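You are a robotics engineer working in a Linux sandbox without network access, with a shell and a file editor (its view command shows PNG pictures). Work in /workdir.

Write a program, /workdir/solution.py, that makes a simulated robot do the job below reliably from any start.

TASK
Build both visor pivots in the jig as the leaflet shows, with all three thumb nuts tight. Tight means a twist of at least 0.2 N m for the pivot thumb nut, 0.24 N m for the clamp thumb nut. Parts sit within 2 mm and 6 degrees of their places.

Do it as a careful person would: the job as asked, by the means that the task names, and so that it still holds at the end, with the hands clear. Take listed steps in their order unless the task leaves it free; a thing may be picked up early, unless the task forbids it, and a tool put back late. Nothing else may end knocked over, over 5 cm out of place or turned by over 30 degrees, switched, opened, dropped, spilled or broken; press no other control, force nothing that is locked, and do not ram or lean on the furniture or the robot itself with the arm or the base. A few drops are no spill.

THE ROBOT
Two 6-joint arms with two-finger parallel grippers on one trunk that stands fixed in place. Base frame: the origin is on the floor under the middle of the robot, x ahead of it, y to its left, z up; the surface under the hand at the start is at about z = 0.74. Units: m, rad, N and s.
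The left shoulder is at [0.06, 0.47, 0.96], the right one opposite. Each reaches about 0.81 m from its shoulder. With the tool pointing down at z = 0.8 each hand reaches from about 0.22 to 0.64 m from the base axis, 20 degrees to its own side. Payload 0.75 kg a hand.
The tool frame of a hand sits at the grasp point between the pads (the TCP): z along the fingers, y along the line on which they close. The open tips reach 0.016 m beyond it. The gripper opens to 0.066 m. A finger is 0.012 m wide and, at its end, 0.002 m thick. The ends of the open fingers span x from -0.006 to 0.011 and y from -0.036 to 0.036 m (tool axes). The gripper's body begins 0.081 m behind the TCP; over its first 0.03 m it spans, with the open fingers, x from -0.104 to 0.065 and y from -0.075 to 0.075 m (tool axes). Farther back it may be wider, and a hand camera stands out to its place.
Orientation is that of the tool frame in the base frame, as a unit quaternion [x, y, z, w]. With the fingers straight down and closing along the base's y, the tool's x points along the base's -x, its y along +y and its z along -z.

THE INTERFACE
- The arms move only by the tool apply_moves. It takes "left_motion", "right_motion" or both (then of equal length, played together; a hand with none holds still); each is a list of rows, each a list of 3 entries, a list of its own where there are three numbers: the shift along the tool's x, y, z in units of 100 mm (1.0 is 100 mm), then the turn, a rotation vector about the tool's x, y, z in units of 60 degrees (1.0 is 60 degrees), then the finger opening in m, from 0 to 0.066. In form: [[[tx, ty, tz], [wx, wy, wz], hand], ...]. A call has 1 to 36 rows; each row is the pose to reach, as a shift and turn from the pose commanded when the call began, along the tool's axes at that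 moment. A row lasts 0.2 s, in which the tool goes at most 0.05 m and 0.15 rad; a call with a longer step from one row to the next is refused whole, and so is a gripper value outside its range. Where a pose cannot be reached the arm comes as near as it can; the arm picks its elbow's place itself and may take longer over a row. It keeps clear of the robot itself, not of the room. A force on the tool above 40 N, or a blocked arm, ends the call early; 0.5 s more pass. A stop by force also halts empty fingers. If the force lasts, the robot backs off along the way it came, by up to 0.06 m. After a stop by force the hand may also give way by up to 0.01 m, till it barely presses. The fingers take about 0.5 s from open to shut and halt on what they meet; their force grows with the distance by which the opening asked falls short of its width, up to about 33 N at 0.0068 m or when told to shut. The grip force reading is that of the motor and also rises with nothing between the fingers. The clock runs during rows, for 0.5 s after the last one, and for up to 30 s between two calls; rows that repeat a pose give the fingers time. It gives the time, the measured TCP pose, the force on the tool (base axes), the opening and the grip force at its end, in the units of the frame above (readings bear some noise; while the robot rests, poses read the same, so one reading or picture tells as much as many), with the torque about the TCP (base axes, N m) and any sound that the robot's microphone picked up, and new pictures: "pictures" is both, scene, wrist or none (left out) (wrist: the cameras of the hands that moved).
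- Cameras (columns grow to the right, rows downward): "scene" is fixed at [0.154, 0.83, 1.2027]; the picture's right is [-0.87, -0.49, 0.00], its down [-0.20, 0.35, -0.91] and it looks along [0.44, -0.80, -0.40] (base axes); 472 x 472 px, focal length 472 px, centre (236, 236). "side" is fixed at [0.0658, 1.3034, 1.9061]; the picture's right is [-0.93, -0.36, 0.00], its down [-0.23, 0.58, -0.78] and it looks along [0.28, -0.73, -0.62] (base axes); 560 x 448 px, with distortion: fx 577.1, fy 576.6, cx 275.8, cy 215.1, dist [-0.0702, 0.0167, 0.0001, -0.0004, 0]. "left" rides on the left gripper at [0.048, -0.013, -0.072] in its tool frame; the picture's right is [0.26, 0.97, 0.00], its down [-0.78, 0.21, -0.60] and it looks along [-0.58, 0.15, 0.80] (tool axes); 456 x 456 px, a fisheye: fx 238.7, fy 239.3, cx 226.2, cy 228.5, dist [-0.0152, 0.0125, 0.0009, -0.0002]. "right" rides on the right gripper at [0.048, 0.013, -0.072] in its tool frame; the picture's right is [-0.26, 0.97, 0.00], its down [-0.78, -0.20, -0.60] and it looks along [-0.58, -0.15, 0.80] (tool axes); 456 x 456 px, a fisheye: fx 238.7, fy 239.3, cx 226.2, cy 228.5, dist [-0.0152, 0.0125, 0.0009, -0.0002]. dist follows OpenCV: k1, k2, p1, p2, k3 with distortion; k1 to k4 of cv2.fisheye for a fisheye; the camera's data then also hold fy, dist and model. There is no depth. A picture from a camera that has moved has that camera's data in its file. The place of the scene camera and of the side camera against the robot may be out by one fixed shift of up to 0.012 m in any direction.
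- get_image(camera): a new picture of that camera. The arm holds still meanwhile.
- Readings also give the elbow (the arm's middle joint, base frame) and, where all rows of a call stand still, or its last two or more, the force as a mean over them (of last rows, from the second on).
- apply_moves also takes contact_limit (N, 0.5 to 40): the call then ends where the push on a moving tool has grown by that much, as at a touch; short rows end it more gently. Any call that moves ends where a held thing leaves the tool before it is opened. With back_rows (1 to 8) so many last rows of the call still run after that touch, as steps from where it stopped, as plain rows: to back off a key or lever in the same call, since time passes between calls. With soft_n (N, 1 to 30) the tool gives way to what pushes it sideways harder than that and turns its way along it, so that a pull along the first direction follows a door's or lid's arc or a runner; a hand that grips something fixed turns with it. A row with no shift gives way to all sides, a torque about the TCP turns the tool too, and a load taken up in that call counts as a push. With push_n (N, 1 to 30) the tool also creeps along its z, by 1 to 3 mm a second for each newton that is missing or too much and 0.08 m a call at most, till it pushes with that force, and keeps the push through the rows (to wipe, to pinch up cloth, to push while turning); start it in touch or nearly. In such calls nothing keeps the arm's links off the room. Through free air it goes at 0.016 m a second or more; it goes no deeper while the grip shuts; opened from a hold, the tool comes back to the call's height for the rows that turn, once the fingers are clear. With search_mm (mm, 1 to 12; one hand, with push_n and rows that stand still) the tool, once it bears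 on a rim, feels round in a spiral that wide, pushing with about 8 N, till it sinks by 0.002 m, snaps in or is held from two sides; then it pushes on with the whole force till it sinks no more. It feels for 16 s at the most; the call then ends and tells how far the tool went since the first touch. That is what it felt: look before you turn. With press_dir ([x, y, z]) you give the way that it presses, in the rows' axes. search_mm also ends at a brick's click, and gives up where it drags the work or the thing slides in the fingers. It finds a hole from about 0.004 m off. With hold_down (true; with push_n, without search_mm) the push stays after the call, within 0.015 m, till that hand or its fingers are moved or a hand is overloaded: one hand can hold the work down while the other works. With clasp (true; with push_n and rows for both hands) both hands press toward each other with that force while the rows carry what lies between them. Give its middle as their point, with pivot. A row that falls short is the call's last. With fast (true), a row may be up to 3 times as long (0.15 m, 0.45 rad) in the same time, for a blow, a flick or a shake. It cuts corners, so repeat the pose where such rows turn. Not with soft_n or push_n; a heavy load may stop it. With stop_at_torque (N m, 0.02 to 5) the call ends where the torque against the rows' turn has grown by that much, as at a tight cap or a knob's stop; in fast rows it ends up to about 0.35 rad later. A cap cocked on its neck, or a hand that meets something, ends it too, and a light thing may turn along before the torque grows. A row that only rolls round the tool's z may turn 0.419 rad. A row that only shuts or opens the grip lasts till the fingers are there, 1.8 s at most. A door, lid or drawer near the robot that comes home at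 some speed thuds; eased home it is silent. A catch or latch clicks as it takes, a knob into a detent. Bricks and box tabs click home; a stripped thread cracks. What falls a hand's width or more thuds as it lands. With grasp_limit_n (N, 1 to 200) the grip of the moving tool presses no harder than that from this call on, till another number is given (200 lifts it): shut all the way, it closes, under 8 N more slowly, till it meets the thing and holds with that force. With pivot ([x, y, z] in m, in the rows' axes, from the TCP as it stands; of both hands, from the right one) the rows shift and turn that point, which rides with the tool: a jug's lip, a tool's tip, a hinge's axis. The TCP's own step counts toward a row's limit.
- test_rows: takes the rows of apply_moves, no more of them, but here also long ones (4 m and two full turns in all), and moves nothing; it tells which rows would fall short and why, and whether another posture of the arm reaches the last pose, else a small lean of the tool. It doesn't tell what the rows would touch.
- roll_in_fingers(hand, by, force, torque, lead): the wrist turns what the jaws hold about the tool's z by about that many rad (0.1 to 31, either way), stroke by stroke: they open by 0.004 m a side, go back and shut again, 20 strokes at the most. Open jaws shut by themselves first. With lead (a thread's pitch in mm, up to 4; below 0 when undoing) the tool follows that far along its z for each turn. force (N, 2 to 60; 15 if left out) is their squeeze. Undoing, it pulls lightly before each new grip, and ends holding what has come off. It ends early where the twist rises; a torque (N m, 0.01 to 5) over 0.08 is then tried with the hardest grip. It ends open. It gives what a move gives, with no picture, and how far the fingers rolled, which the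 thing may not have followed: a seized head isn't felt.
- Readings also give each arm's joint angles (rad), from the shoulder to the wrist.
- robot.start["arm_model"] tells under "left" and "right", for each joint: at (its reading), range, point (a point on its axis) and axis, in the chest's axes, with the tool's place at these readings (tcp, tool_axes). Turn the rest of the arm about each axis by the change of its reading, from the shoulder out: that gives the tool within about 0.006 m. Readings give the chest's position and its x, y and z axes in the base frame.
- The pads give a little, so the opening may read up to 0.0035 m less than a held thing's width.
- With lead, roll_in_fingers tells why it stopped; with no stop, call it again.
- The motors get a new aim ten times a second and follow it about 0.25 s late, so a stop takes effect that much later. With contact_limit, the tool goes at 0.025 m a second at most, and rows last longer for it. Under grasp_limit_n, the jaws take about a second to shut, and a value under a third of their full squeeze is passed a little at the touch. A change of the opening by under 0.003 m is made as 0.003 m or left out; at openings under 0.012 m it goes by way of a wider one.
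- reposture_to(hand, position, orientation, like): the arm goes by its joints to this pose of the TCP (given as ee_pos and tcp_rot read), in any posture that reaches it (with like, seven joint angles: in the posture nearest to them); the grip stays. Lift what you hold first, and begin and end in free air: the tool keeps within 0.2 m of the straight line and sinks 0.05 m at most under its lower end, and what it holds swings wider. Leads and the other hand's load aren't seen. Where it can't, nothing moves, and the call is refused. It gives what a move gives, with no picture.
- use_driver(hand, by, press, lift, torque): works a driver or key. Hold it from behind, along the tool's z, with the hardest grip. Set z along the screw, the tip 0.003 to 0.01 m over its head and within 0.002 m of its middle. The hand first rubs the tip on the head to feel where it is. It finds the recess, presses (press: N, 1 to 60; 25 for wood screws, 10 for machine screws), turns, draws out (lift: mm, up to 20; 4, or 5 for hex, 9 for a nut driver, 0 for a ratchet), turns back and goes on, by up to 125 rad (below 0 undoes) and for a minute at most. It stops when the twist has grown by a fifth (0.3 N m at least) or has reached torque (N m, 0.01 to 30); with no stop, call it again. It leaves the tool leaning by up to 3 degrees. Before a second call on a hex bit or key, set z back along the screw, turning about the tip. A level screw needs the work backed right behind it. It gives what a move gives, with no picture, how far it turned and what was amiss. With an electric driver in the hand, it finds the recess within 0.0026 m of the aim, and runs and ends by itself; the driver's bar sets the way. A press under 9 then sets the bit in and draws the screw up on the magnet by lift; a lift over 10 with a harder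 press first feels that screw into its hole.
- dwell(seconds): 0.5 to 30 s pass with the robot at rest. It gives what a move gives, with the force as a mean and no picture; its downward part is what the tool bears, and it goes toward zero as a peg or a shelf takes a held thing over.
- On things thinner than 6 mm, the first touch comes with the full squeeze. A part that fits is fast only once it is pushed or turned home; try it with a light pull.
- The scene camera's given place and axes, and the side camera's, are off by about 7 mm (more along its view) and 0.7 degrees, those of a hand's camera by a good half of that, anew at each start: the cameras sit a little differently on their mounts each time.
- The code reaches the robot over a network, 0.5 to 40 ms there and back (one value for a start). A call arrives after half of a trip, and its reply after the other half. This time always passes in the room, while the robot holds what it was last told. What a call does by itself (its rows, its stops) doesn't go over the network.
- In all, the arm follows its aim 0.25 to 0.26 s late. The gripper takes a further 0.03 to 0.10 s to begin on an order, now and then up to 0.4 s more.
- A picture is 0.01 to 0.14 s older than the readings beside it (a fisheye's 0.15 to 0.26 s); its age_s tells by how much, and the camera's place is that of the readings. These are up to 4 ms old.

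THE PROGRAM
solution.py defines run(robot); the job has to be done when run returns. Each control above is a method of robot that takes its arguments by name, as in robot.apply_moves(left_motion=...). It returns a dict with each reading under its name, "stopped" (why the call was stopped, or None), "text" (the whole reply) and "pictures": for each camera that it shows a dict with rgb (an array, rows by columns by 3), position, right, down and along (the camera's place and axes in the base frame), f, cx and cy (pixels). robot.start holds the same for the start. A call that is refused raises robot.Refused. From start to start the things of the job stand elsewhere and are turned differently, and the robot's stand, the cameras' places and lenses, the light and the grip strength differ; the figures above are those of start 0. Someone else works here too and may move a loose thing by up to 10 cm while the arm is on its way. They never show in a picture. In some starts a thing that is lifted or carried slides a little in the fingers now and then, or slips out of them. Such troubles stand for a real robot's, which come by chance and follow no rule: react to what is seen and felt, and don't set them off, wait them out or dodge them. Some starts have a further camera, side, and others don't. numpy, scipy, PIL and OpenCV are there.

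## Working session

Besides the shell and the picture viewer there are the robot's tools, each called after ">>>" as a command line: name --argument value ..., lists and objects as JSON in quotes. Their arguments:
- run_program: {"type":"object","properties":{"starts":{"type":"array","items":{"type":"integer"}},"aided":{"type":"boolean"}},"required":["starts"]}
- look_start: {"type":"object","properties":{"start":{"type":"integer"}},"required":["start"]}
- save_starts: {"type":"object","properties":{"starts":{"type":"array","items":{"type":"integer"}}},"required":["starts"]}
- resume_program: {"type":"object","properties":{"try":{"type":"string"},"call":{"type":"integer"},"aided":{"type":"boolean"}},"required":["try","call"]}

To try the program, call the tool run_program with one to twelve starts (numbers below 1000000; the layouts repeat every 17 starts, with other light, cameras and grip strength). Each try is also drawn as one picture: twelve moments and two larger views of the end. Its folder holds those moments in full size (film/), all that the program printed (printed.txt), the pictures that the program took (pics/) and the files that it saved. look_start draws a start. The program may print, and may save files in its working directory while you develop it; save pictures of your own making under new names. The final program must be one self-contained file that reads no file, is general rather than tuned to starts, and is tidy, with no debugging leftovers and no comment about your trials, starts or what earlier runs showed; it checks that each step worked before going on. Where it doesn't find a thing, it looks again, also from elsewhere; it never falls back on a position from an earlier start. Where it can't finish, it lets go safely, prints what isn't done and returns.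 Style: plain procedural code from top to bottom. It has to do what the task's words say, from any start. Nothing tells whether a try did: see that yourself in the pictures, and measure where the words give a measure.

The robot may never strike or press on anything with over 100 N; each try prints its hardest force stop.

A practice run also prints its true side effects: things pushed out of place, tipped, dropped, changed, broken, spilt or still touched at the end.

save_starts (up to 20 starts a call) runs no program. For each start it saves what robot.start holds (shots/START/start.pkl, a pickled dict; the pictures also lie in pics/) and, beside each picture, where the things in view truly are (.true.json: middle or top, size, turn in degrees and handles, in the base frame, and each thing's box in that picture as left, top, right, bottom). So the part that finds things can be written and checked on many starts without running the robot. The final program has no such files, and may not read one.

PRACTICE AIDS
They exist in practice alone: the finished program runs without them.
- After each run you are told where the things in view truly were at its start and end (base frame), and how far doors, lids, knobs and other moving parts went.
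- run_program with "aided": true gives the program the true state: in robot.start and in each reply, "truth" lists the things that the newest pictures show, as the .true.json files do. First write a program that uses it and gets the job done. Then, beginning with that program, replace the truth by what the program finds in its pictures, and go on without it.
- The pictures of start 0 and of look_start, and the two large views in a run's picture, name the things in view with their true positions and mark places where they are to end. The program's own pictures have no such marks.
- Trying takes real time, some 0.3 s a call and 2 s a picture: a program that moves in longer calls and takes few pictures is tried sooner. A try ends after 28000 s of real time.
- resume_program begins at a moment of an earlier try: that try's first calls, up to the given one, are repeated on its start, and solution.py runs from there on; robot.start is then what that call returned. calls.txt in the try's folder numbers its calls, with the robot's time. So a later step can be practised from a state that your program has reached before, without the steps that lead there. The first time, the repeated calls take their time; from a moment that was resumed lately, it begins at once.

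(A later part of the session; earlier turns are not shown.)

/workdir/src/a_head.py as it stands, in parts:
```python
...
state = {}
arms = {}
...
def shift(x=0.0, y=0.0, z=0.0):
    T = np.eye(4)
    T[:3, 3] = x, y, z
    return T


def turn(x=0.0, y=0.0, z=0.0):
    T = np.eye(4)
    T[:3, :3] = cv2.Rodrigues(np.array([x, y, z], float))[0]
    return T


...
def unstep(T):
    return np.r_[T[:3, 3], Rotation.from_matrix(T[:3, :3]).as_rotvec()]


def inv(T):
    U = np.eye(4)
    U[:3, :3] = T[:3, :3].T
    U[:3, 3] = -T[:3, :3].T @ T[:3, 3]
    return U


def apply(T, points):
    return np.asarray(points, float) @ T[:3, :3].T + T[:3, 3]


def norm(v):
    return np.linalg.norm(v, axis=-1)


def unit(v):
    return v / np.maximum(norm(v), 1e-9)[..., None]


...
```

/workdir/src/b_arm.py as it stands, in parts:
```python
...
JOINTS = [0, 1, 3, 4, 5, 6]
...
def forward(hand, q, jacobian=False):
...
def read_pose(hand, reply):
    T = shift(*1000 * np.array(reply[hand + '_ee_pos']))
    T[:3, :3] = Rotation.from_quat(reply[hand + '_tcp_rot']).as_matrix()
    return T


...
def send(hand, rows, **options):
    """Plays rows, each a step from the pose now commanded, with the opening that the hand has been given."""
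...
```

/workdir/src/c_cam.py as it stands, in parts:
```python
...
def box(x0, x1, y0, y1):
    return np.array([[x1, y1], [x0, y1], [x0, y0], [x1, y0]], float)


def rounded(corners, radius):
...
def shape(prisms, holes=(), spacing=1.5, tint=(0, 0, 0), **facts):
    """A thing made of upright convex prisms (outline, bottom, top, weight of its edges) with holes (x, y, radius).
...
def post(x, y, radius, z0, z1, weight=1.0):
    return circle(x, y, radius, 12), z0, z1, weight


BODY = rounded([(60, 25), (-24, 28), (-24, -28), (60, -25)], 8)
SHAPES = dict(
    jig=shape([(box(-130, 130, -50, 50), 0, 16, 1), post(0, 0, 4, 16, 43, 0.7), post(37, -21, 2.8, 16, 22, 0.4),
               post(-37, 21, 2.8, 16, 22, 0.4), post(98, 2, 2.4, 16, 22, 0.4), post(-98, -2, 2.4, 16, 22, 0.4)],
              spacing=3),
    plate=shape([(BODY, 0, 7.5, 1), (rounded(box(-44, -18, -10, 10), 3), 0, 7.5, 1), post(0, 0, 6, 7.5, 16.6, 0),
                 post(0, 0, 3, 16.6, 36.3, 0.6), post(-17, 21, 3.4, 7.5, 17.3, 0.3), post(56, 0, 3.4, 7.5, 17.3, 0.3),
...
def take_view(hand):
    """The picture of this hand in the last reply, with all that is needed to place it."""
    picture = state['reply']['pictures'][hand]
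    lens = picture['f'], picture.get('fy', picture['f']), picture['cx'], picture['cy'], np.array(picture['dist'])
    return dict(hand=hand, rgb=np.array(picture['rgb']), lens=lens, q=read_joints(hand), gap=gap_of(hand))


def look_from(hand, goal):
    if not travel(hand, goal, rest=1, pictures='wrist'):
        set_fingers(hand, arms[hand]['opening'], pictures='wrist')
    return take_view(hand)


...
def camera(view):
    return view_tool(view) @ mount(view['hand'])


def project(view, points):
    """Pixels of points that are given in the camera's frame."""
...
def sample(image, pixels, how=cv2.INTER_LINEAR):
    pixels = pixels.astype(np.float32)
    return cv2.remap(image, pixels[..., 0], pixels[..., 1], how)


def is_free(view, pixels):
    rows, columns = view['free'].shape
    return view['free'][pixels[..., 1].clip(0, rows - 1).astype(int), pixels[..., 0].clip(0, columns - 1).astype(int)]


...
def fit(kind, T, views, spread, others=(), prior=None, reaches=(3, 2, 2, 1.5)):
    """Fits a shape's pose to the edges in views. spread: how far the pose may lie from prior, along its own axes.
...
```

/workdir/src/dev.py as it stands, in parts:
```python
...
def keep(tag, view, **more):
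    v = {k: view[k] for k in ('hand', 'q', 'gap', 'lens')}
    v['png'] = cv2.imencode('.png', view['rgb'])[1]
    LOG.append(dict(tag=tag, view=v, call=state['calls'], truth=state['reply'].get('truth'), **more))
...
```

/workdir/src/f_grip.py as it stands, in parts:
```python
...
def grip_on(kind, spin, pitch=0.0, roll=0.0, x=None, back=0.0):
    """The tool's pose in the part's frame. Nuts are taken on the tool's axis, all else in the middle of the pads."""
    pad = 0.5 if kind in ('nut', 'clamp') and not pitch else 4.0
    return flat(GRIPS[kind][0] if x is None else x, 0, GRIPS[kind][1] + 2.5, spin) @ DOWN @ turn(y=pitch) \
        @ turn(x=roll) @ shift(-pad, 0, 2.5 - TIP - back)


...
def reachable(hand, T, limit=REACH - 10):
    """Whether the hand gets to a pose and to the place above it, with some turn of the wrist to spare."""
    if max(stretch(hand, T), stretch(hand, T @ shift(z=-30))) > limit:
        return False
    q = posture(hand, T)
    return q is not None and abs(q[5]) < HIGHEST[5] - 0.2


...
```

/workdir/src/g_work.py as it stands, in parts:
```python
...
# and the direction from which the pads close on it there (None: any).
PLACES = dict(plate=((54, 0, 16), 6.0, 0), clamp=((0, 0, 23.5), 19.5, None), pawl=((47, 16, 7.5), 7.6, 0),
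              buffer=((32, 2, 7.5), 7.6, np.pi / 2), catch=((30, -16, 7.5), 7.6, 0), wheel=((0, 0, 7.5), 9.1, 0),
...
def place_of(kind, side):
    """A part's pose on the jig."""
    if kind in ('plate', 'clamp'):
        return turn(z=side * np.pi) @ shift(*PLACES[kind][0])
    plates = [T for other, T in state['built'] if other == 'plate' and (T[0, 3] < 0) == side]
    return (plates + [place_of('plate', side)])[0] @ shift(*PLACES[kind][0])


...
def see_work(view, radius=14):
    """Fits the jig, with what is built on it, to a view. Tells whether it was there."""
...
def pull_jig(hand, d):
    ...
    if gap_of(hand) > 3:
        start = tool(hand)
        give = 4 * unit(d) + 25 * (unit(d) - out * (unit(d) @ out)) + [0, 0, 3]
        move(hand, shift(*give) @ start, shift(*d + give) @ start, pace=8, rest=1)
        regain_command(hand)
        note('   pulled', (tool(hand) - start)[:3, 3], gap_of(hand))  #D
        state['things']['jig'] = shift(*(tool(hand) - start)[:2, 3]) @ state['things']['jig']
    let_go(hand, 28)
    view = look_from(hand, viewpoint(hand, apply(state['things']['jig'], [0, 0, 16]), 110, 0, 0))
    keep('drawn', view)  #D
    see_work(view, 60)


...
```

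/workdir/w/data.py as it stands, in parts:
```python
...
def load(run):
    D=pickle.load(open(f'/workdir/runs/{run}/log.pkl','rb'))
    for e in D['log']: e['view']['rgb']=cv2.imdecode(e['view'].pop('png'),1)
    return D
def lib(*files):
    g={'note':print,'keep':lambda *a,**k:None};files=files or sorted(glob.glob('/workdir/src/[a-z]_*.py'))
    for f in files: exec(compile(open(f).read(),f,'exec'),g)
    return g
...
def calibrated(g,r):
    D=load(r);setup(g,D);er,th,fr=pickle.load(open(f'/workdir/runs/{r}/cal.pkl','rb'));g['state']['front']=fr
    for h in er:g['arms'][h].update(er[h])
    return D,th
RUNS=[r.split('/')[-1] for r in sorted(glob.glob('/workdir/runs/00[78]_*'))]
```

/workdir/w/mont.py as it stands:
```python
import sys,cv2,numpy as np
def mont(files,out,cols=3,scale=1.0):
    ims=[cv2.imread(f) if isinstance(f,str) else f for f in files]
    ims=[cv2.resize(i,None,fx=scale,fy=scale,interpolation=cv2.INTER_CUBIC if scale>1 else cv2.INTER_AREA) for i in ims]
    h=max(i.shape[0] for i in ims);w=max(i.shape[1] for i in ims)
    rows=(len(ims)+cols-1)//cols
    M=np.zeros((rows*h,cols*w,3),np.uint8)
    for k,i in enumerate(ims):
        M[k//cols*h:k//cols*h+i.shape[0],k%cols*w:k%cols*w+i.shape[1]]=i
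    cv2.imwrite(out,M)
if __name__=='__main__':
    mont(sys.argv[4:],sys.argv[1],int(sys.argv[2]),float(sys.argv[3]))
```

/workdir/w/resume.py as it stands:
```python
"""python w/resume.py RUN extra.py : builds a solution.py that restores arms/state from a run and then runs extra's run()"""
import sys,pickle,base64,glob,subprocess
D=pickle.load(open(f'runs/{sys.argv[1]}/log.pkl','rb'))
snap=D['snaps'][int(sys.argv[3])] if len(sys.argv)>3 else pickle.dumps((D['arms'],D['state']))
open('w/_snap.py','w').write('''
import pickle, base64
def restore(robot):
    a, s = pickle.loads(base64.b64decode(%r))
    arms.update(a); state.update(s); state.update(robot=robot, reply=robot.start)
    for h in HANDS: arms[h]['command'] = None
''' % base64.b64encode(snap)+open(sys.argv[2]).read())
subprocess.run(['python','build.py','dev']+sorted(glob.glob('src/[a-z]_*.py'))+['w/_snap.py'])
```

View /workdir/w/a.png

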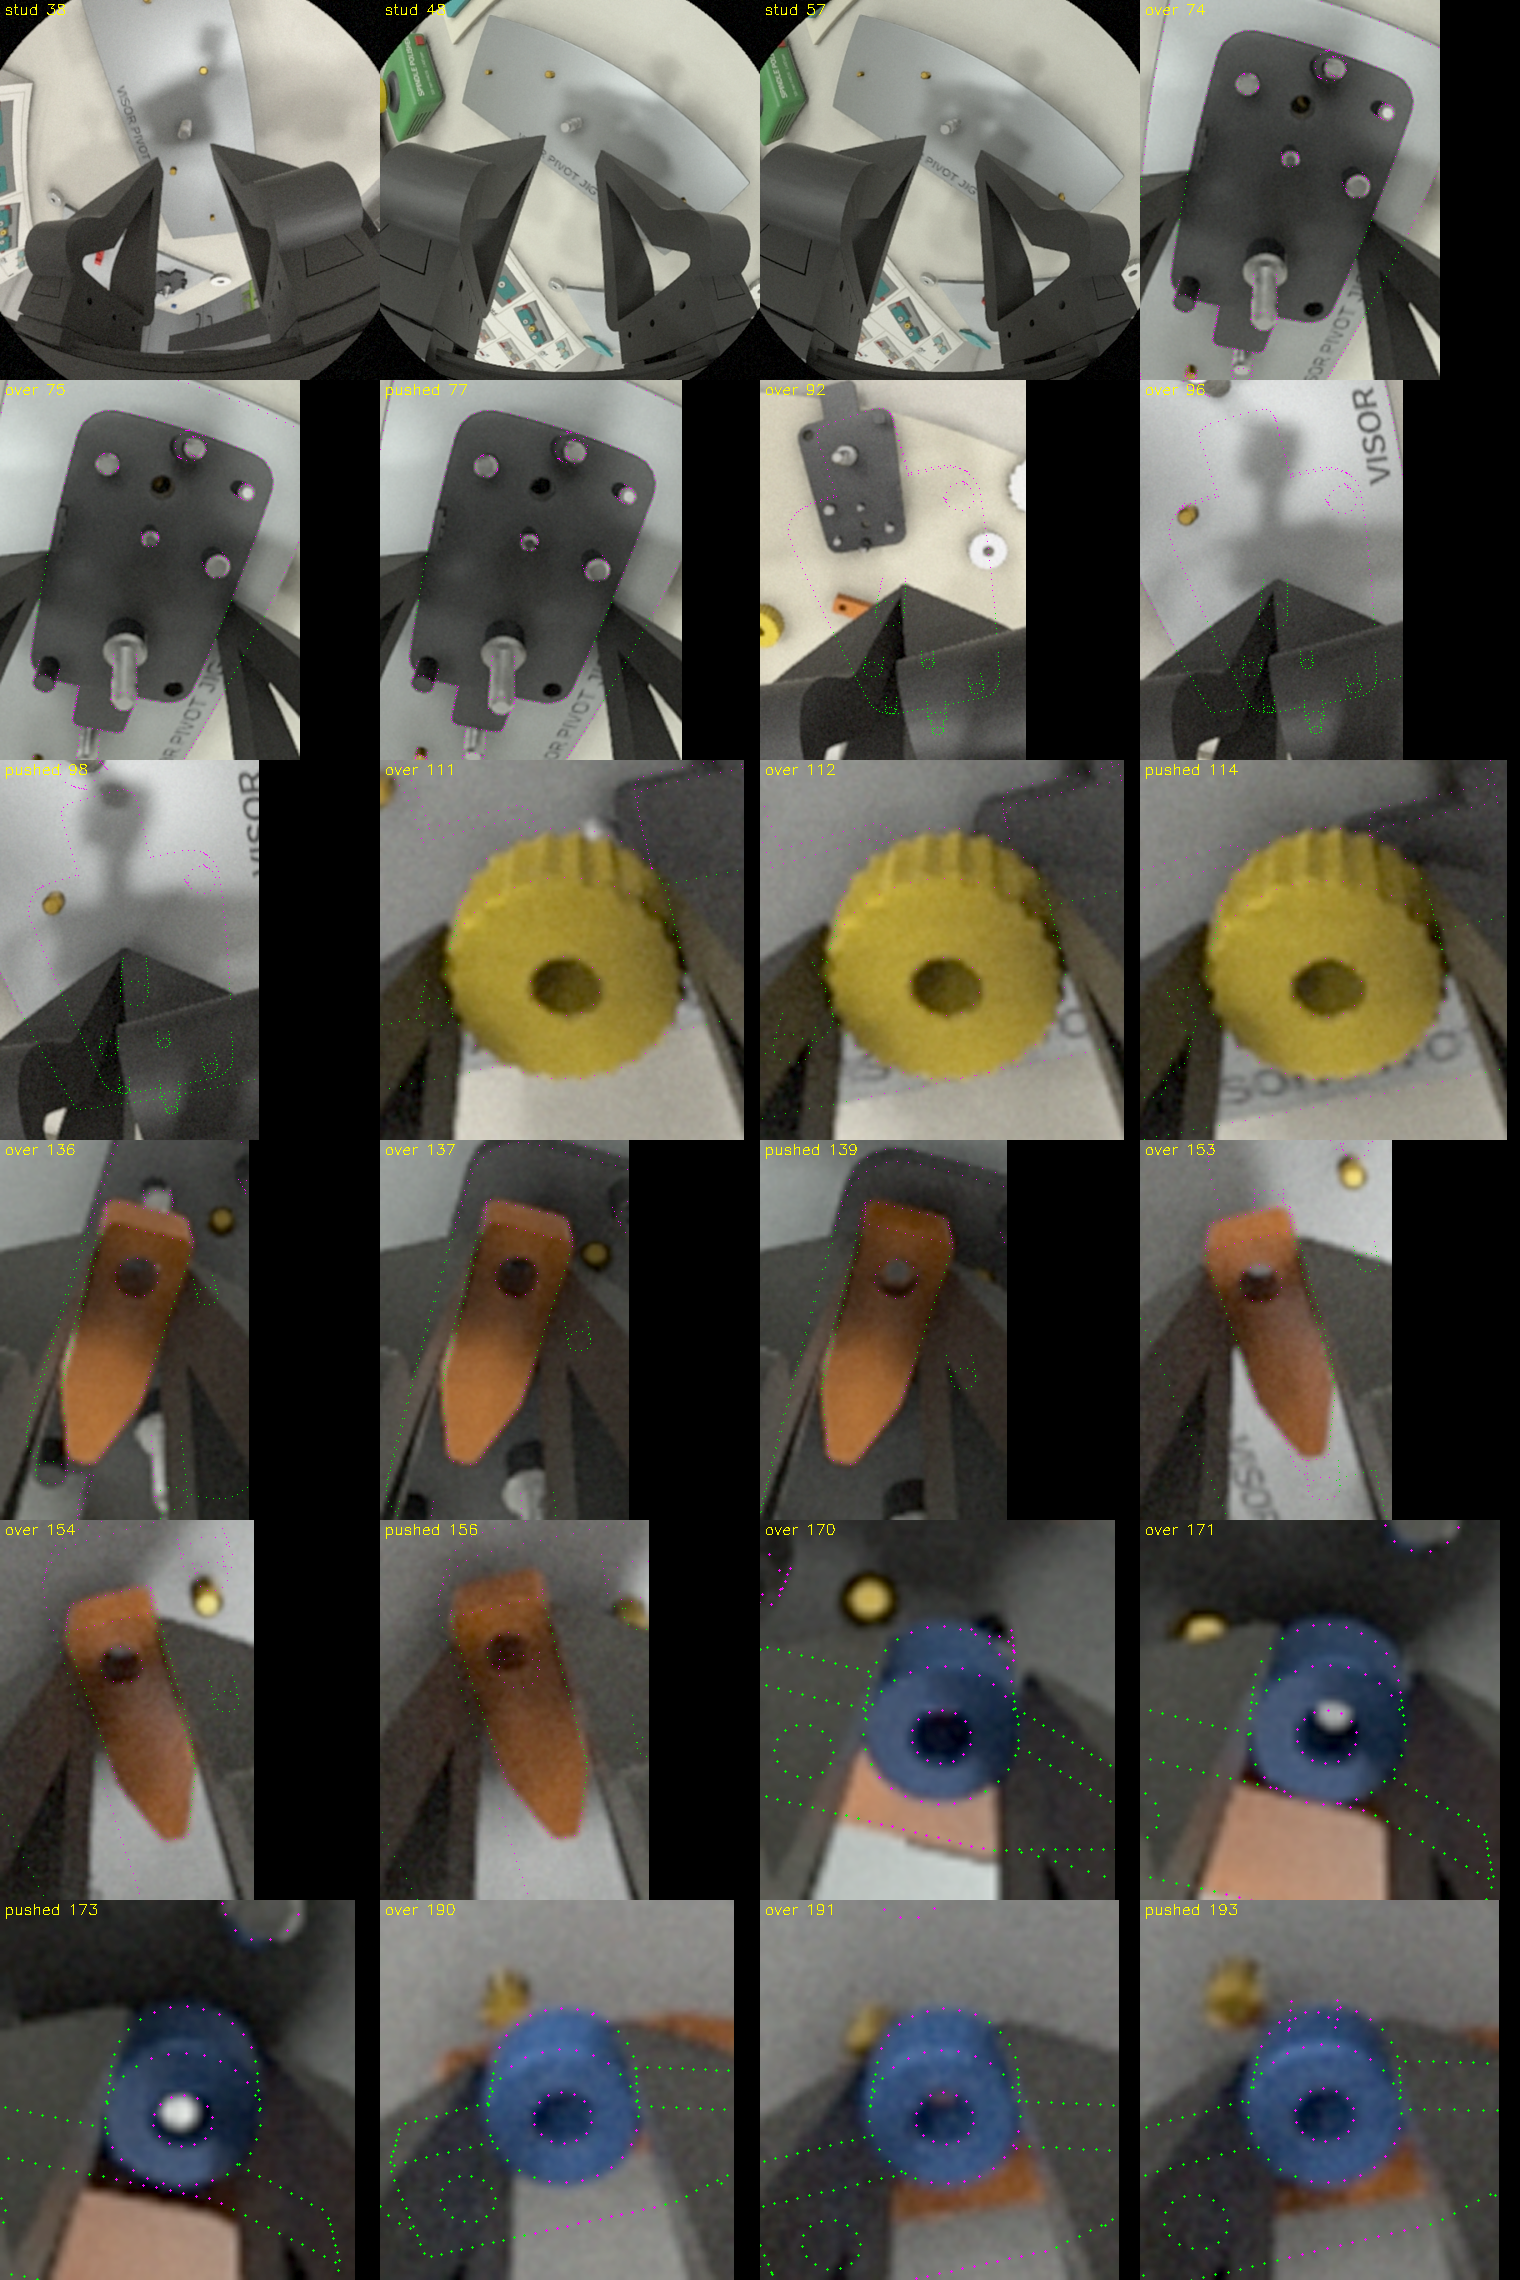

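```bash
cd /workdir && export OMP_NUM_THREADS=1 OPENBLAS_NUM_THREADS=1 && cat > w/dims5.py <<'E'
import sys,time;sys.path.insert(0,'w')
from data import *
from scipy.optimize import minimize
g=lib();G=type('G',(),g);g['note']=lambda *a:None
S=G.SHAPES
S['slab']=G.shape([(G.box(-130,130,-50,50),3,19,1)],spacing=3)
V=[]
for r in RUNS:
    D,th=calibrated(g,r)
    for e in D['log']:
        if e['tag']!='jig':continue
        v=e['view'];T=th['jig']@G.shift(z=-3)
        res=G.fit('slab',T,[v],[5,5,5,.02,.02,.02],reaches=(4,3,2,1.5,1.2))
        if res['score']>.45 and res['seen']>.6:
            V.append((dict(sharp=v['sharp'],free=v['free'],lens=v['lens']),G.inv(G.camera(v))@res['pose'],res['score']))
        v.pop('grain')
    if len(V)>110:break
print(len(V))
def circ(p,top_only=True):
    x,y,z,r=p;a=np.arange(24)*np.pi/12;tot=0;n=0
    for v,U,_ in V:
        for s in ((1,-1) if x else (1,)):
            c=np.array([s*x,s*y,z]);eye=G.inv(U)[:3,3]
            if np.linalg.norm(eye-c)>230:continue
            ring=np.c_[np.cos(a),np.sin(a),0*a]
            pi,po=(G.project(v,G.apply(U,c+ring*(r+d))) for d in (-.45,.45))
            if not G.is_free(v,po).all():continue
            ci,co=(G.sample(v['sharp'],q[None],cv2.INTER_CUBIC)[0] for q in (pi,po))
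            tot+=np.sqrt(np.linalg.norm(ci-co,axis=1)).mean();n+=1
    return -tot/max(n,1)
for p0 in ((37,-21,26,2.8),(98,2,26,2.4)):
    for z in (23,25,27):
        o=minimize(circ,(p0[0],p0[1],z,p0[3]),method='Nelder-Mead',options=dict(xatol=.03,fatol=1e-3,initial_simplex=np.r_[[[0,0,0,0]],np.eye(4)*.6]+(p0[0],p0[1],z,p0[3])));print(o.x.round(2),o.fun)
np.set_printoptions(precision=2)
for r in (2.5,3,3.5,4): print(r,np.array([circ((0,0,z,r)) for z in np.arange(40,48,.5)]))
pickle.dump(V[:60],open('/tmp/V.pkl','wb'))
E
time python w/dims5.py
```

```text
111
[ 37.2 -21.1  24.4   2.8] -5.298275947570801
[ 37.2 -21.1  24.4   2.8] -5.298768520355225
[ 37.2 -21.1  24.4   2.8] -5.2979936599731445
[98.9  2.  24.2  2.1] -5.656307220458984
[98.5  2.1 24.2  2.5] -5.657679080963135
[98.9  2.  24.1  2.1] -5.658059120178223
2.5 [-3.85 -3.9  -4.   -4.09 -4.17 -4.27 -4.34 -4.31 -4.12 -3.83 -3.49 -3.17 -2.89 -2.64 -2.44 -2.28]
3 [-3.69 -3.81 -3.96 -4.1  -4.25 -4.41 -4.54 -4.54 -4.35 -3.98 -3.56 -3.17 -2.86 -2.64 -2.47 -2.31]
3.5 [-3.62 -3.73 -3.85 -3.94 -4.06 -4.14 -4.18 -4.17 -4.07 -3.8  -3.45 -3.12 -2.86 -2.65 -2.47 -2.32]
4 [-3.56 -3.64 -3.68 -3.74 -3.77 -3.74 -3.63 -3.5  -3.42 -3.33 -3.18 -3.   -2.8  -2.6  -2.42 -2.28]
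real	0m19.386s
user	0m18.268s
sys	0m1.109s
```

```bash
cd /workdir && grep -v -e arrive -e again runs/013_start1/dbg.txt | cut -c1-220 | sed -n 1,75p; cat runs/013_start1/printed.txt | tail -20
```

```text
[9 16s] mount left [ 3.1 -0.3  1.8 -2.3 -1.   4.9] 0.97
[16 28s] mount right [-3.  -1.   5.4  0.1 -0.4 -0.6] 0.98
[35 92s] calibration 23 [4.5 1.6 1.8 2.4 3.1 1.8 1.6 3.9 2.7 3.8 3.3 7.8 3.9 4.3 4.2 3.3 9.9 7.1 3.  5.1 1.4 7.5 8.3]
[35 92s] left [-16.6   4.8  -9.9  22.9  38.5  43.   -0.2  -0.1  -0.7   2.6  -0.4  -0.3]
[35 92s] right [ 21.7  14.1 -24.8 -48.2  23.3  38.7  -0.7  -0.2   0.   -0.9  -1.8  -0.3]
[35 92s] ===== calibrated
[38 107s]    work [ 2.  -0.1  0.6 -0.6 -0.2 -0.1] 0.81 0.57
[38 107s] pull right [473.9 -44.7 771. ] [-28.  -28.6   0. ] 0.08
[42 112s]    pulled [-24.4 -29.3   0.2] 8.1
[46 117s]    work [  -0.8   -0.1   -2.9    1.8    0.5 -143.7] 0.76 0.59
[48 125s]    work [-0.2 -0.   1.7  0.  -1.9  0.3] 0.85 0.74
[48 125s] pull left [450.3 -74.6 771.6] [-37.9  32.6   0. ] 0.44
[51 130s]   > apply_moves ['stopped in row 6 (left hand): the force on the tool passed its limit at 40 N (the readings are from after the stop); the commanded pose is now the measured one']
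[52 130s]    pulled [-8.2  9.   0.7] 12.8
[56 136s]    work [ 3.5  1.   0.6 -3.   4.4  1. ] 0.69 1.0
[57 138s]    work [-0.9 -0.3  0.2  2.  -3.  -0. ] 0.83 0.74
[57 138s] pull left [440.  -64.  772.1] [-30.3  26.2   0. ] 0.36
[61 144s]   > apply_moves ['stopped in row 8 (left hand): the force on the tool passed its limit at 40 N (the readings are from after the stop); the commanded pose is now the measured one']
[62 145s]    pulled [-22.2  22.5   1.5] 11.6
[66 150s]    work [ 2.2  3.6 -1.2 -0.9  4.1 -2.6] 0.72 1.0
[66 150s] ===== ('plate', 0)
[68 156s] examine plate [367.9 201.7 748.   89.8   0. ] [747.4   0.2] True 0.77
[69 160s] take left plate [ 0.2 -1.1 -0.1  0.3  0.3 -0.2] 0.73
[71 163s]    in hand plate [ 0.3  0.2  0.2 -0.7 -3.7 -0.2] 0.83 0.9 gap 52.2
[74 168s]    in hand plate [ 0.1 -0.  -0.  -0.4  7.   0.4] 0.85 0.91 gap 52.2
[74 168s]    work [ 0.7 -3.3  1.7 -0.8  0.1  2.3] 0.85 0.85
[74 168s]    error [ 0.   3.5 15.3  0.3  2.9 -8. ]
[75 169s]    in hand plate [ 0.   0.   0.  -0.5  0.5 -0.5] 0.85 0.91 gap 52.2
[75 169s]    work [-0.7 -0.1  0.1 -0.4  0.1  3.7] 0.72 0.83
[75 169s]    error [ 1.4 -1.6  8.8  0.6 -0.6 -1.7]
[76 170s]    error [-1.5 -1.4  8.8  0.8  5.3 -1.8]
[77 187s]   > apply_moves ['the left tool went since the first touch: [-0.0013, -0.002, -0.0004]']
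[77 187s]    pushed [-4.1  0.6  8.3  0.  25.   0.4]
[77 187s]    in hand plate [  0.1  -0.    0.1  -5.  -29.2  -2.5] 0.84 0.9 gap 52.2
[77 187s]    work [ 0.8  0.  -0.1  0.2  3.1 -4.8] 0.85 0.81
[77 187s]    error [-4.9  0.8  8.7 -5.2 -7.3  2.8]
[81 192s]    work [  1.9  -0.2  -1.8   0.8 -10.3   1.7] 0.51 0.98
[81 192s] TRUE plate 0 [-7.2  2.2  2.   0.   0.   0. ] 8
[81 192s] ===== ('plate', 1)
[84 200s] examine plate [ 350.3 -380.5  748.    42.5    0. ] [746.3   1. ] True 0.79
[85 204s] take right plate [ 0.5 -0.1 -0.   0.3  0.1  2.9] 0.51
[88 207s]    in hand plate [  0.4  -0.5   0.5  -0.5 -11.5  -3.4] 0.83 0.92 gap 52.2
[91 211s]   > apply_moves ['stopped in row 4 (right hand): the held thing left the tool; the commanded pose is now the measured one']
[92 212s]    in hand plate [ 1.4  0.2  0.  -0.3  0.9  0.3] 0.2 0.54 gap 0.0
[92 212s]    work [-40.5  40.3   1.3   1.    3.1  20. ] 0.19 0.07
[92 212s]    error [ 160.6 -227.6   97.6    2.2  -18.7 1471. ]
[96 224s]    in hand plate [ 2.4  1.8  0.  -0.8  0.9 -7.7] 0.15 0.52 gap 0.0
[96 224s]    work [-0.8  2.9  1.7  3.9  0.2  4.8] 0.58 0.24
[96 224s]    error [  3.7   3.5  10.5   5.    3.1 -12.1]
[97 225s]    error [-1.3 -2.6  2.1 -8.5 -0.1  1.8]
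[98 243s]   > apply_moves ['the right tool went since the first touch: [-0.0018, 0.0006, 0.0]']
[98 243s]    pushed [-2.6 -2.9  0.1  2.2 -9.5  2.4]
[98 243s]    in hand plate [  4.7   2.2  -0.3  -0.  -50.6  -2.3] 0.15 0.48 gap 0.0
[98 243s]    work [-6.  -0.2 -0.4 -2.7  0.   5.6] 0.48 0.25
[98 243s]    error [ -4.   -1.1   0.3  -0.7 -60.1  -5.5]
[102 248s]    work [ 2.2  0.1 -2.5 -0.9  1.6 -9.4] 0.33 0.57
[102 248s] TRUE plate 1 [-100.8   -2.2    2.    -0.    -0.  -180. ] 8
[102 248s] ===== ('clamp', 0)
[104 254s] examine clamp [ 472.3 -424.7  748.    -0.     0. ] [745.2   4.2] True 0.77
[105 257s] take right clamp [-0.9 -0.6 -0.   0.  -0.  -0. ] 0.65
[108 260s]    in hand clamp [ 0.8 -0.3 -0.   0.1 15.9  0. ] 0.64 0.69 gap 29.9
[111 266s]    in hand clamp [-0.1 -0.2 -0.  -0.4 10.8  0. ] 0.66 0.69 gap 29.9
[111 266s]    work [ 3.4 -2.2 -1.3 -2.6  0.3 -9.5] 0.43 0.81
[111 266s]    error [   -4.1     3.3    33.6    11.8    14.3 -1557.5]
[112 268s]    in hand clamp [-0.  -0.  -0.  -0.9  3.4  0. ] 0.65 0.7 gap 29.9
[112 268s]    work [-3.5  0.9  0.7  0.1  4.5  9. ] 0.33 0.76
[112 268s]    error [   -1.6     1.4    20.1     3.     10.7 -1572.2]
[113 269s]    error [    0.2     0.6    19.9     0.8     4.8 -1572. ]
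[114 286s]   > apply_moves ['the right tool went since the first touch: [-0.0042, -0.0024, -0.0089]']
[114 286s]    pushed [    1.5     1.6    11.    -20.2   -12.5 -1564.1]
[114 286s]    in hand clamp [ 0.5 -0.2 -0.3 -0.6  8.9 -0. ] 0.63 0.69 gap 29.9
[114 286s]    work [-0.   0.1  0.6  3.2  2.1  0.5] 0.43 0.71
[114 286s]    error [    1.3     1.1    10.1   -14.7    -9.2 -1564.7]
[115 330s]   > roll_in_fingers ['stopped: the force on the tool changed by as much as was asked; the commanded pose is now the measured one', 'fingers rolled: 3.002', 'strokes: 3']
[115 330s]    rolled [    1.8     5.9    10.7    64.6   -20.  -2807.4]
```

```bash
cd /workdir && export OMP_NUM_THREADS=1 OPENBLAS_NUM_THREADS=1 && cat > w/dims6.py <<'E'
import sys,time;sys.path.insert(0,'w')
from data import *
g=lib();G=type('G',(),g);g['note']=lambda *a:None
S=G.SHAPES
V=pickle.load(open('/tmp/V.pkl','rb'))
# billboards: mean picture of each pin, and of the long wall, over views with like elevation
def mean_top(c,half,res=.06):
    xs=np.arange(-half,half,res);acc=0;n=0
    for v,U,_ in V:
        for s in ((1,-1) if c[0] else (1,)):
            R=G.turn(z=0 if s>0 else np.pi);eye=G.inv(U@R)[:3,3]
            if np.linalg.norm(eye-c)>200:continue
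            P=np.stack(np.broadcast_arrays(c[0]+xs[None],c[1]-xs[:,None],c[2]),-1);px=G.project(v,G.apply(U@R,P))
            if not G.is_free(v,px).all():continue
            im=G.sample(v['sharp'],px,cv2.INTER_CUBIC);acc=acc+im/im.mean();n+=1
    return (np.clip(acc/n*130,0,255)[...,::-1]).astype(np.uint8)
def mean_side(c,lo,hi):
    xs=np.arange(-9,9,.06);zs=np.arange(12,-12,-.06);acc=0;n=0
    for v,U,_ in V:
        for s in ((1,-1) if c[0] else (1,)):
            R=G.turn(z=0 if s>0 else np.pi);eye=G.inv(U@R)[:3,3];d=eye-c
            el=np.degrees(np.arctan2(d[2],np.hypot(*d[:2])))
            if np.linalg.norm(d)>220 or not lo<el<hi:continue
            t=G.unit(np.cross([0,0,1],d));P=c+xs[None,:,None]*t+zs[:,None,None]*np.array([0,0,1.]);px=G.project(v,G.apply(U@R,P))
            if not G.is_free(v,px).all():continue
            im=G.sample(v['sharp'],px,cv2.INTER_CUBIC);acc=acc+im/im.mean();n+=1
    print(c,n);im=(np.clip(acc/max(n,1)*130+np.zeros((len(zs),len(xs),3)),0,255)[...,::-1]).astype(np.uint8)
    for k in range(-12,12,2): im[int((12-k-.01)/.06),:8+12*(k==0)]=(255,0,255)
    return im
ims=[mean_top(np.array(c,float),9) for c in((37,-21,24.4),(98,2,24.4),(0,0,43),(126,46,19),(0,-49.9,19)) if c[0] or not c[1]]
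ims+=[mean_side(np.array(c,float),25,55) for c in((37,-21,24),(98,2,24),(0,0,38),(0,0,24))]
mont(ims,'w/a.png',4)
E
time python w/dims6.py
```

```text
[ 37. -21.  24.] 48
[98.  2. 24.] 13
[ 0.  0. 38.] 27
[ 0.  0. 24.] 21
real	0m2.722s
user	0m2.353s
sys	0m0.386s
```

View /workdir/w/a.png

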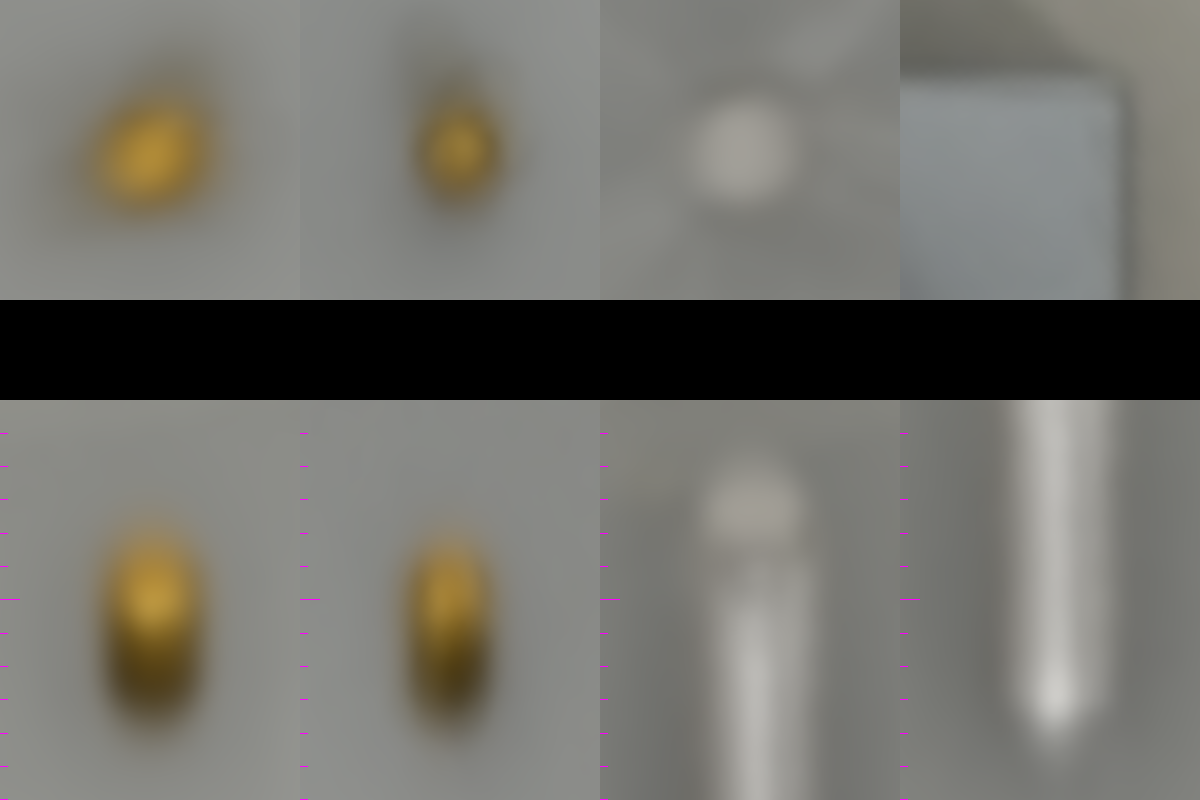

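```bash
cd /workdir && export OMP_NUM_THREADS=1 OPENBLAS_NUM_THREADS=1 && cat > w/dims7.py <<'E'
import sys,time;sys.path.insert(0,'w')
from data import *
g=lib();G=type('G',(),g);g['note']=lambda *a:None
S=G.SHAPES;np.set_printoptions(precision=3)
V=pickle.load(open('/tmp/V.pkl','rb'))
g['camera']=lambda v:np.eye(4)
P=dict(hx=130,hy=50,z0=3,pz=24.5,r1=2.8,r2=2.4,sr=3.8,sz=43,x1=37,y1=-21,x2=98,y2=2)
def build(p):
    S['j']=G.shape([(G.box(-p['hx'],p['hx'],-p['hy'],p['hy']),p['z0'],19,1),G.post(0,0,p['sr'],19,p['sz'],.7)]+[G.post(s*p['x'+k],s*p['y'+k],p['r'+k],19,p['pz'],1) for s in (1,-1) for k in '12'],spacing=3)
U=[u for _,u,_ in V]
def ev(p,keep=False):
    build(p);R=[G.fit('j',u,[v[0]],[5,5,5,.05,.05,.05],reaches=(2,1.5,1.5)) for v,u in zip(V,U)]
    if keep: U[:]=[r['pose'] for r in R]
    return np.mean([r['score'] for r in R])
print(ev(P,True))
for it in range(2):
  for k,d in (('hx',.5),('hy',.25),('z0',1),('pz',.6),('r1',.2),('r2',.2),('sr',.3),('sz',.8)):
    xs=P[k]+d*np.arange(-2,3);sc=np.array([ev(dict(P,**{k:x})) for x in xs]);c=np.polyfit(xs,sc,2);P[k]=float(np.clip(-c[1]/2/c[0],xs[0],xs[-1])) if c[0]<0 else xs[sc.argmax()]
    print(k,sc,round(P[k],2),flush=True);ev(P,True)
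E
time python w/dims7.py
```

```text
0.739102287511649
hx [0.724 0.735 0.74  0.739 0.735] 130.26
hy [0.745 0.745 0.742 0.731 0.717] 49.65
z0 [0.744 0.745 0.747 0.746 0.741] 2.73
pz [0.73  0.738 0.747 0.75  0.744] 24.99
r1 [0.746 0.749 0.752 0.751 0.746] 2.82
r2 [0.752 0.753 0.752 0.75  0.745] 2.21
sr [0.752 0.753 0.753 0.751 0.747] 3.6
sz [0.752 0.753 0.753 0.751 0.748] 42.5
hx [0.747 0.755 0.753 0.748 0.74 ] 130.07
hy [0.743 0.752 0.754 0.75  0.74 ] 49.63
z0 [0.752 0.753 0.755 0.754 0.751] 2.56
pz [0.74  0.751 0.754 0.748 0.734] 24.88
r1 [0.748 0.751 0.754 0.753 0.748] 2.82
r2 [0.751 0.753 0.753 0.754 0.751] 2.25
sr [0.751 0.753 0.754 0.755 0.753] 3.77
sz [0.755 0.755 0.755 0.754 0.749] 41.72
real	1m3.752s
user	1m2.883s
sys	0m0.652s
```

```bash
cd /workdir && export OMP_NUM_THREADS=1 OPENBLAS_NUM_THREADS=1 && python - <<'E'
import re
p='src/c_cam.py';s=open(p).read()
a=s.index("    jig=shape(");b=s.index("    plate=shape(")
s=s[:a]+"""    jig=shape([(box(-130, 130, -49.7, 49.7), 3, DECK, 1), post(0, 0, 3.8, DECK, 42.6, 0.7)]
              + [post(x * side, y * side, radius, DECK, DECK + 6, 0.6) for x, y, radius in DOWELS for side in (1, -1)],
              spacing=3),
"""+s[b:]
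s=s.replace("BODY = rounded(","DECK = 19.0            # height of the jig's top\nDOWELS = (37, -21, 2.8), (98, 2, 2.3)\nBODY = rounded(")
open(p,'w').write(s)
p='src/g_work.py';s=open(p).read()
s=s.replace("plate=((54, 0, 16), 6.0, 0), clamp=((0, 0, 23.5), 19.5, None)","plate=((54, 0, DECK), 6.0, 0), clamp=((0, 0, 26.5), 16.5, None)").replace("[0, 0, 16]","[0, 0, DECK]")
open(p,'w').write(s)
E
cat > w/x_stair.py <<'E'
def run(robot):
    restore(robot)
    state['built'] = []
    state['things']['jig'] = shift(z=-3) @ state['things']['jig']
    hand = 'left'
    arms[hand]['opening'] = 30
    goal = state['things']['jig'] @ place_of('plate', 0) @ shift(z=25) @ grip_on('plate', 0)
    if not reachable(hand, goal):
        goal = state['things']['jig'] @ place_of('plate', 0) @ shift(z=25) @ grip_on('plate', np.pi)
    view = look_from(hand, goal)
    see_work(view, 25)
    def go(q, tag, **o):
        origin = inv(forward(hand, arms[hand]['command']))
        arms[hand]['command'] = q[-1]
        r = send(hand, [unstep(origin @ forward(hand, x)) for x in q], pictures='wrist', **o)
        keep(tag, take_view(hand), command=q[-1].copy(), joints=np.array(r[hand + '_joint angles'])[JOINTS], pose=read_pose(hand, r),
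             force=r[hand + '_ft_force'], torque=r[hand + '_torque'], jig=state['things']['jig'], built=[])
    q = arms[hand]['command'].copy()
    for j, size, n in ((0, 1.2, 7), (1, 4, 9), (2, 2, 8), (3, 2, 6), (4, 2, 6)):
        for sign, count in ((1, n), (-1, 2 * n), (1, n)):
            for _ in range(count):
                q = q + np.eye(6)[j] * sign * size / 1000
                go([q, q], 'stair%d' % j)
E
python w/resume.py 013_start1 w/x_stair.py 66; (for r in runs/007_start0 runs/008_start19 runs/008_start22 runs/008_start30; do python w/t_cal.py $r; done)
```

```text
1468 lines
007_start0 jig [-7.5 -8.   0. ] [3.7 4.3 0.2] front 282.5 L [506.  305.8   1.7] R [ 497.4 -301.4    0.5] n 21 6 miss 3.0 2 t 2.6 5.9
       [-6.6  6.2  2.1] 0.97 [-1.   3.3  4.3] 0.98 [ 1.   0.2 -0.2 -0.2 -0.4] [  3.6 -11.6  -0.6  -0.1  -0.5]
008_start19 jig [-6. -7. -3.] [ 2.5  3.3 -0.1] front 232.5 L [441.2 458.3   0.3] R [ 455.3 -148.2    0.8] n 21 7 miss 2.8 2 t 2.8 5.9
       [ 1.  -3.2 -1.6] 0.98 [ 9.7 -0.4 -1.5] 0.95 [ 3.7 -9.3 -0.6 -0.1 -0.3] [ 1.7 -5.7 -0.2  0.1 -0.2]
008_start22 jig [-6.  7. -3.] [ 2.3 -3.  -0.4] front 235.0 L [424.8 242.3   1.2] R [ 441.2 -358.8    0. ] n 25 9 miss 3.0 3 t 2.8 6.5
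       [ 4.3 -0.  -2.7] 0.97 [-1.8 -5.2  7.6] 0.97 [-0.6 -4.8 -0.1 -0.  -0.3] [ 10.3 -14.2  -0.1  -0.   -0.8]
008_start30 jig [ 0.  -1.5  1. ] [-3.6  2.5 -0. ] front 282.5 L [475.2 255.1 -21.7] R [ 460.  -307.5   21. ] n 23 6 miss 3.3 5 t 2.8 7.7
       [-2.9 -5.8 -0.8] 0.98 [ 1.8 -1.6 -2.6] 0.97 [-0.7  1.2 -0.6  0.3 -0.3] [-1.6 -6.9 -0.2  0.2 -0.4]
```

>>> resume_program --try "runs/013_start1" --call 66 --aided true

```text
start 1: the program ran to its end; ended at 290 s after 146 calls; force stops 2, the hardest at 40 N; side effects: none; picture: runs/014_start1/film.png
truly, at the start (base frame, m): pivot jig middle [0.476, -0.048, 0.761], turned 134.0 degrees; back plate middle [0.371, 0.209, 0.766], turned 89.0 degrees; ratchet wheel middle [0.295, 0.154, 0.744], turned 95.0 degrees; pawl middle [0.455, 0.374, 0.752], turned -73.0 degrees; buffer middle [0.293, 0.338, 0.744], turned 39.0 degrees; release catch middle [0.496, 0.191, 0.756], turned 96.0 degrees; pivot cover middle [0.586, 0.359, 0.75], turned -83.0 degrees; back plate middle [0.354, -0.375, 0.766], turned 42.0 degrees; ratchet wheel middle [0.325, -0.274, 0.752], turned -3.0 degrees; pawl middle [0.441, -0.355, 0.752], turned -95.0 degrees; buffer middle [0.552, -0.422, 0.752], turned -33.0 degrees; release catch middle [0.304, -0.215, 0.748], turned -103.0 degrees; pivot cover middle [0.515, -0.304, 0.752], turned -93.0 degrees; pivot thumb nut middle [0.583, 0.125, 0.745], turned 44.0 degrees; pivot thumb nut middle [0.374, -0.289, 0.753], turned -162.0 degrees; clamp thumb nut middle [0.471, -0.426, 0.756], turned 46.0 degrees
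truly, at the end (base frame, m): pivot jig middle [0.416, -0.04, 0.761], turned 126.0 degrees; back plate middle [0.371, 0.209, 0.766], turned 89.0 degrees; ratchet wheel middle [0.295, 0.154, 0.744], turned 95.0 degrees; pawl middle [0.455, 0.374, 0.752], turned -73.0 degrees; buffer middle [0.293, 0.338, 0.744], turned 39.0 degrees; release catch middle [0.496, 0.191, 0.756], turned 96.0 degrees; pivot cover middle [0.586, 0.359, 0.75], turned -83.0 degrees; back plate middle [0.354, -0.375, 0.766], turned 42.0 degrees; ratchet wheel middle [0.325, -0.274, 0.752], turned -3.0 degrees; pawl middle [0.441, -0.355, 0.752], turned -95.0 degrees; buffer middle [0.552, -0.422, 0.752], turned -33.0 degrees; release catch middle [0.304, -0.215, 0.748], turned -103.0 degrees; pivot cover middle [0.515, -0.304, 0.752], turned -93.0 degrees; pivot thumb nut middle [0.583, 0.125, 0.745], turned 44.0 degrees; pivot thumb nut middle [0.374, -0.289, 0.753], turned -162.0 degrees; clamp thumb nut middle [0.471, -0.426, 0.756], turned 46.0 degrees
```

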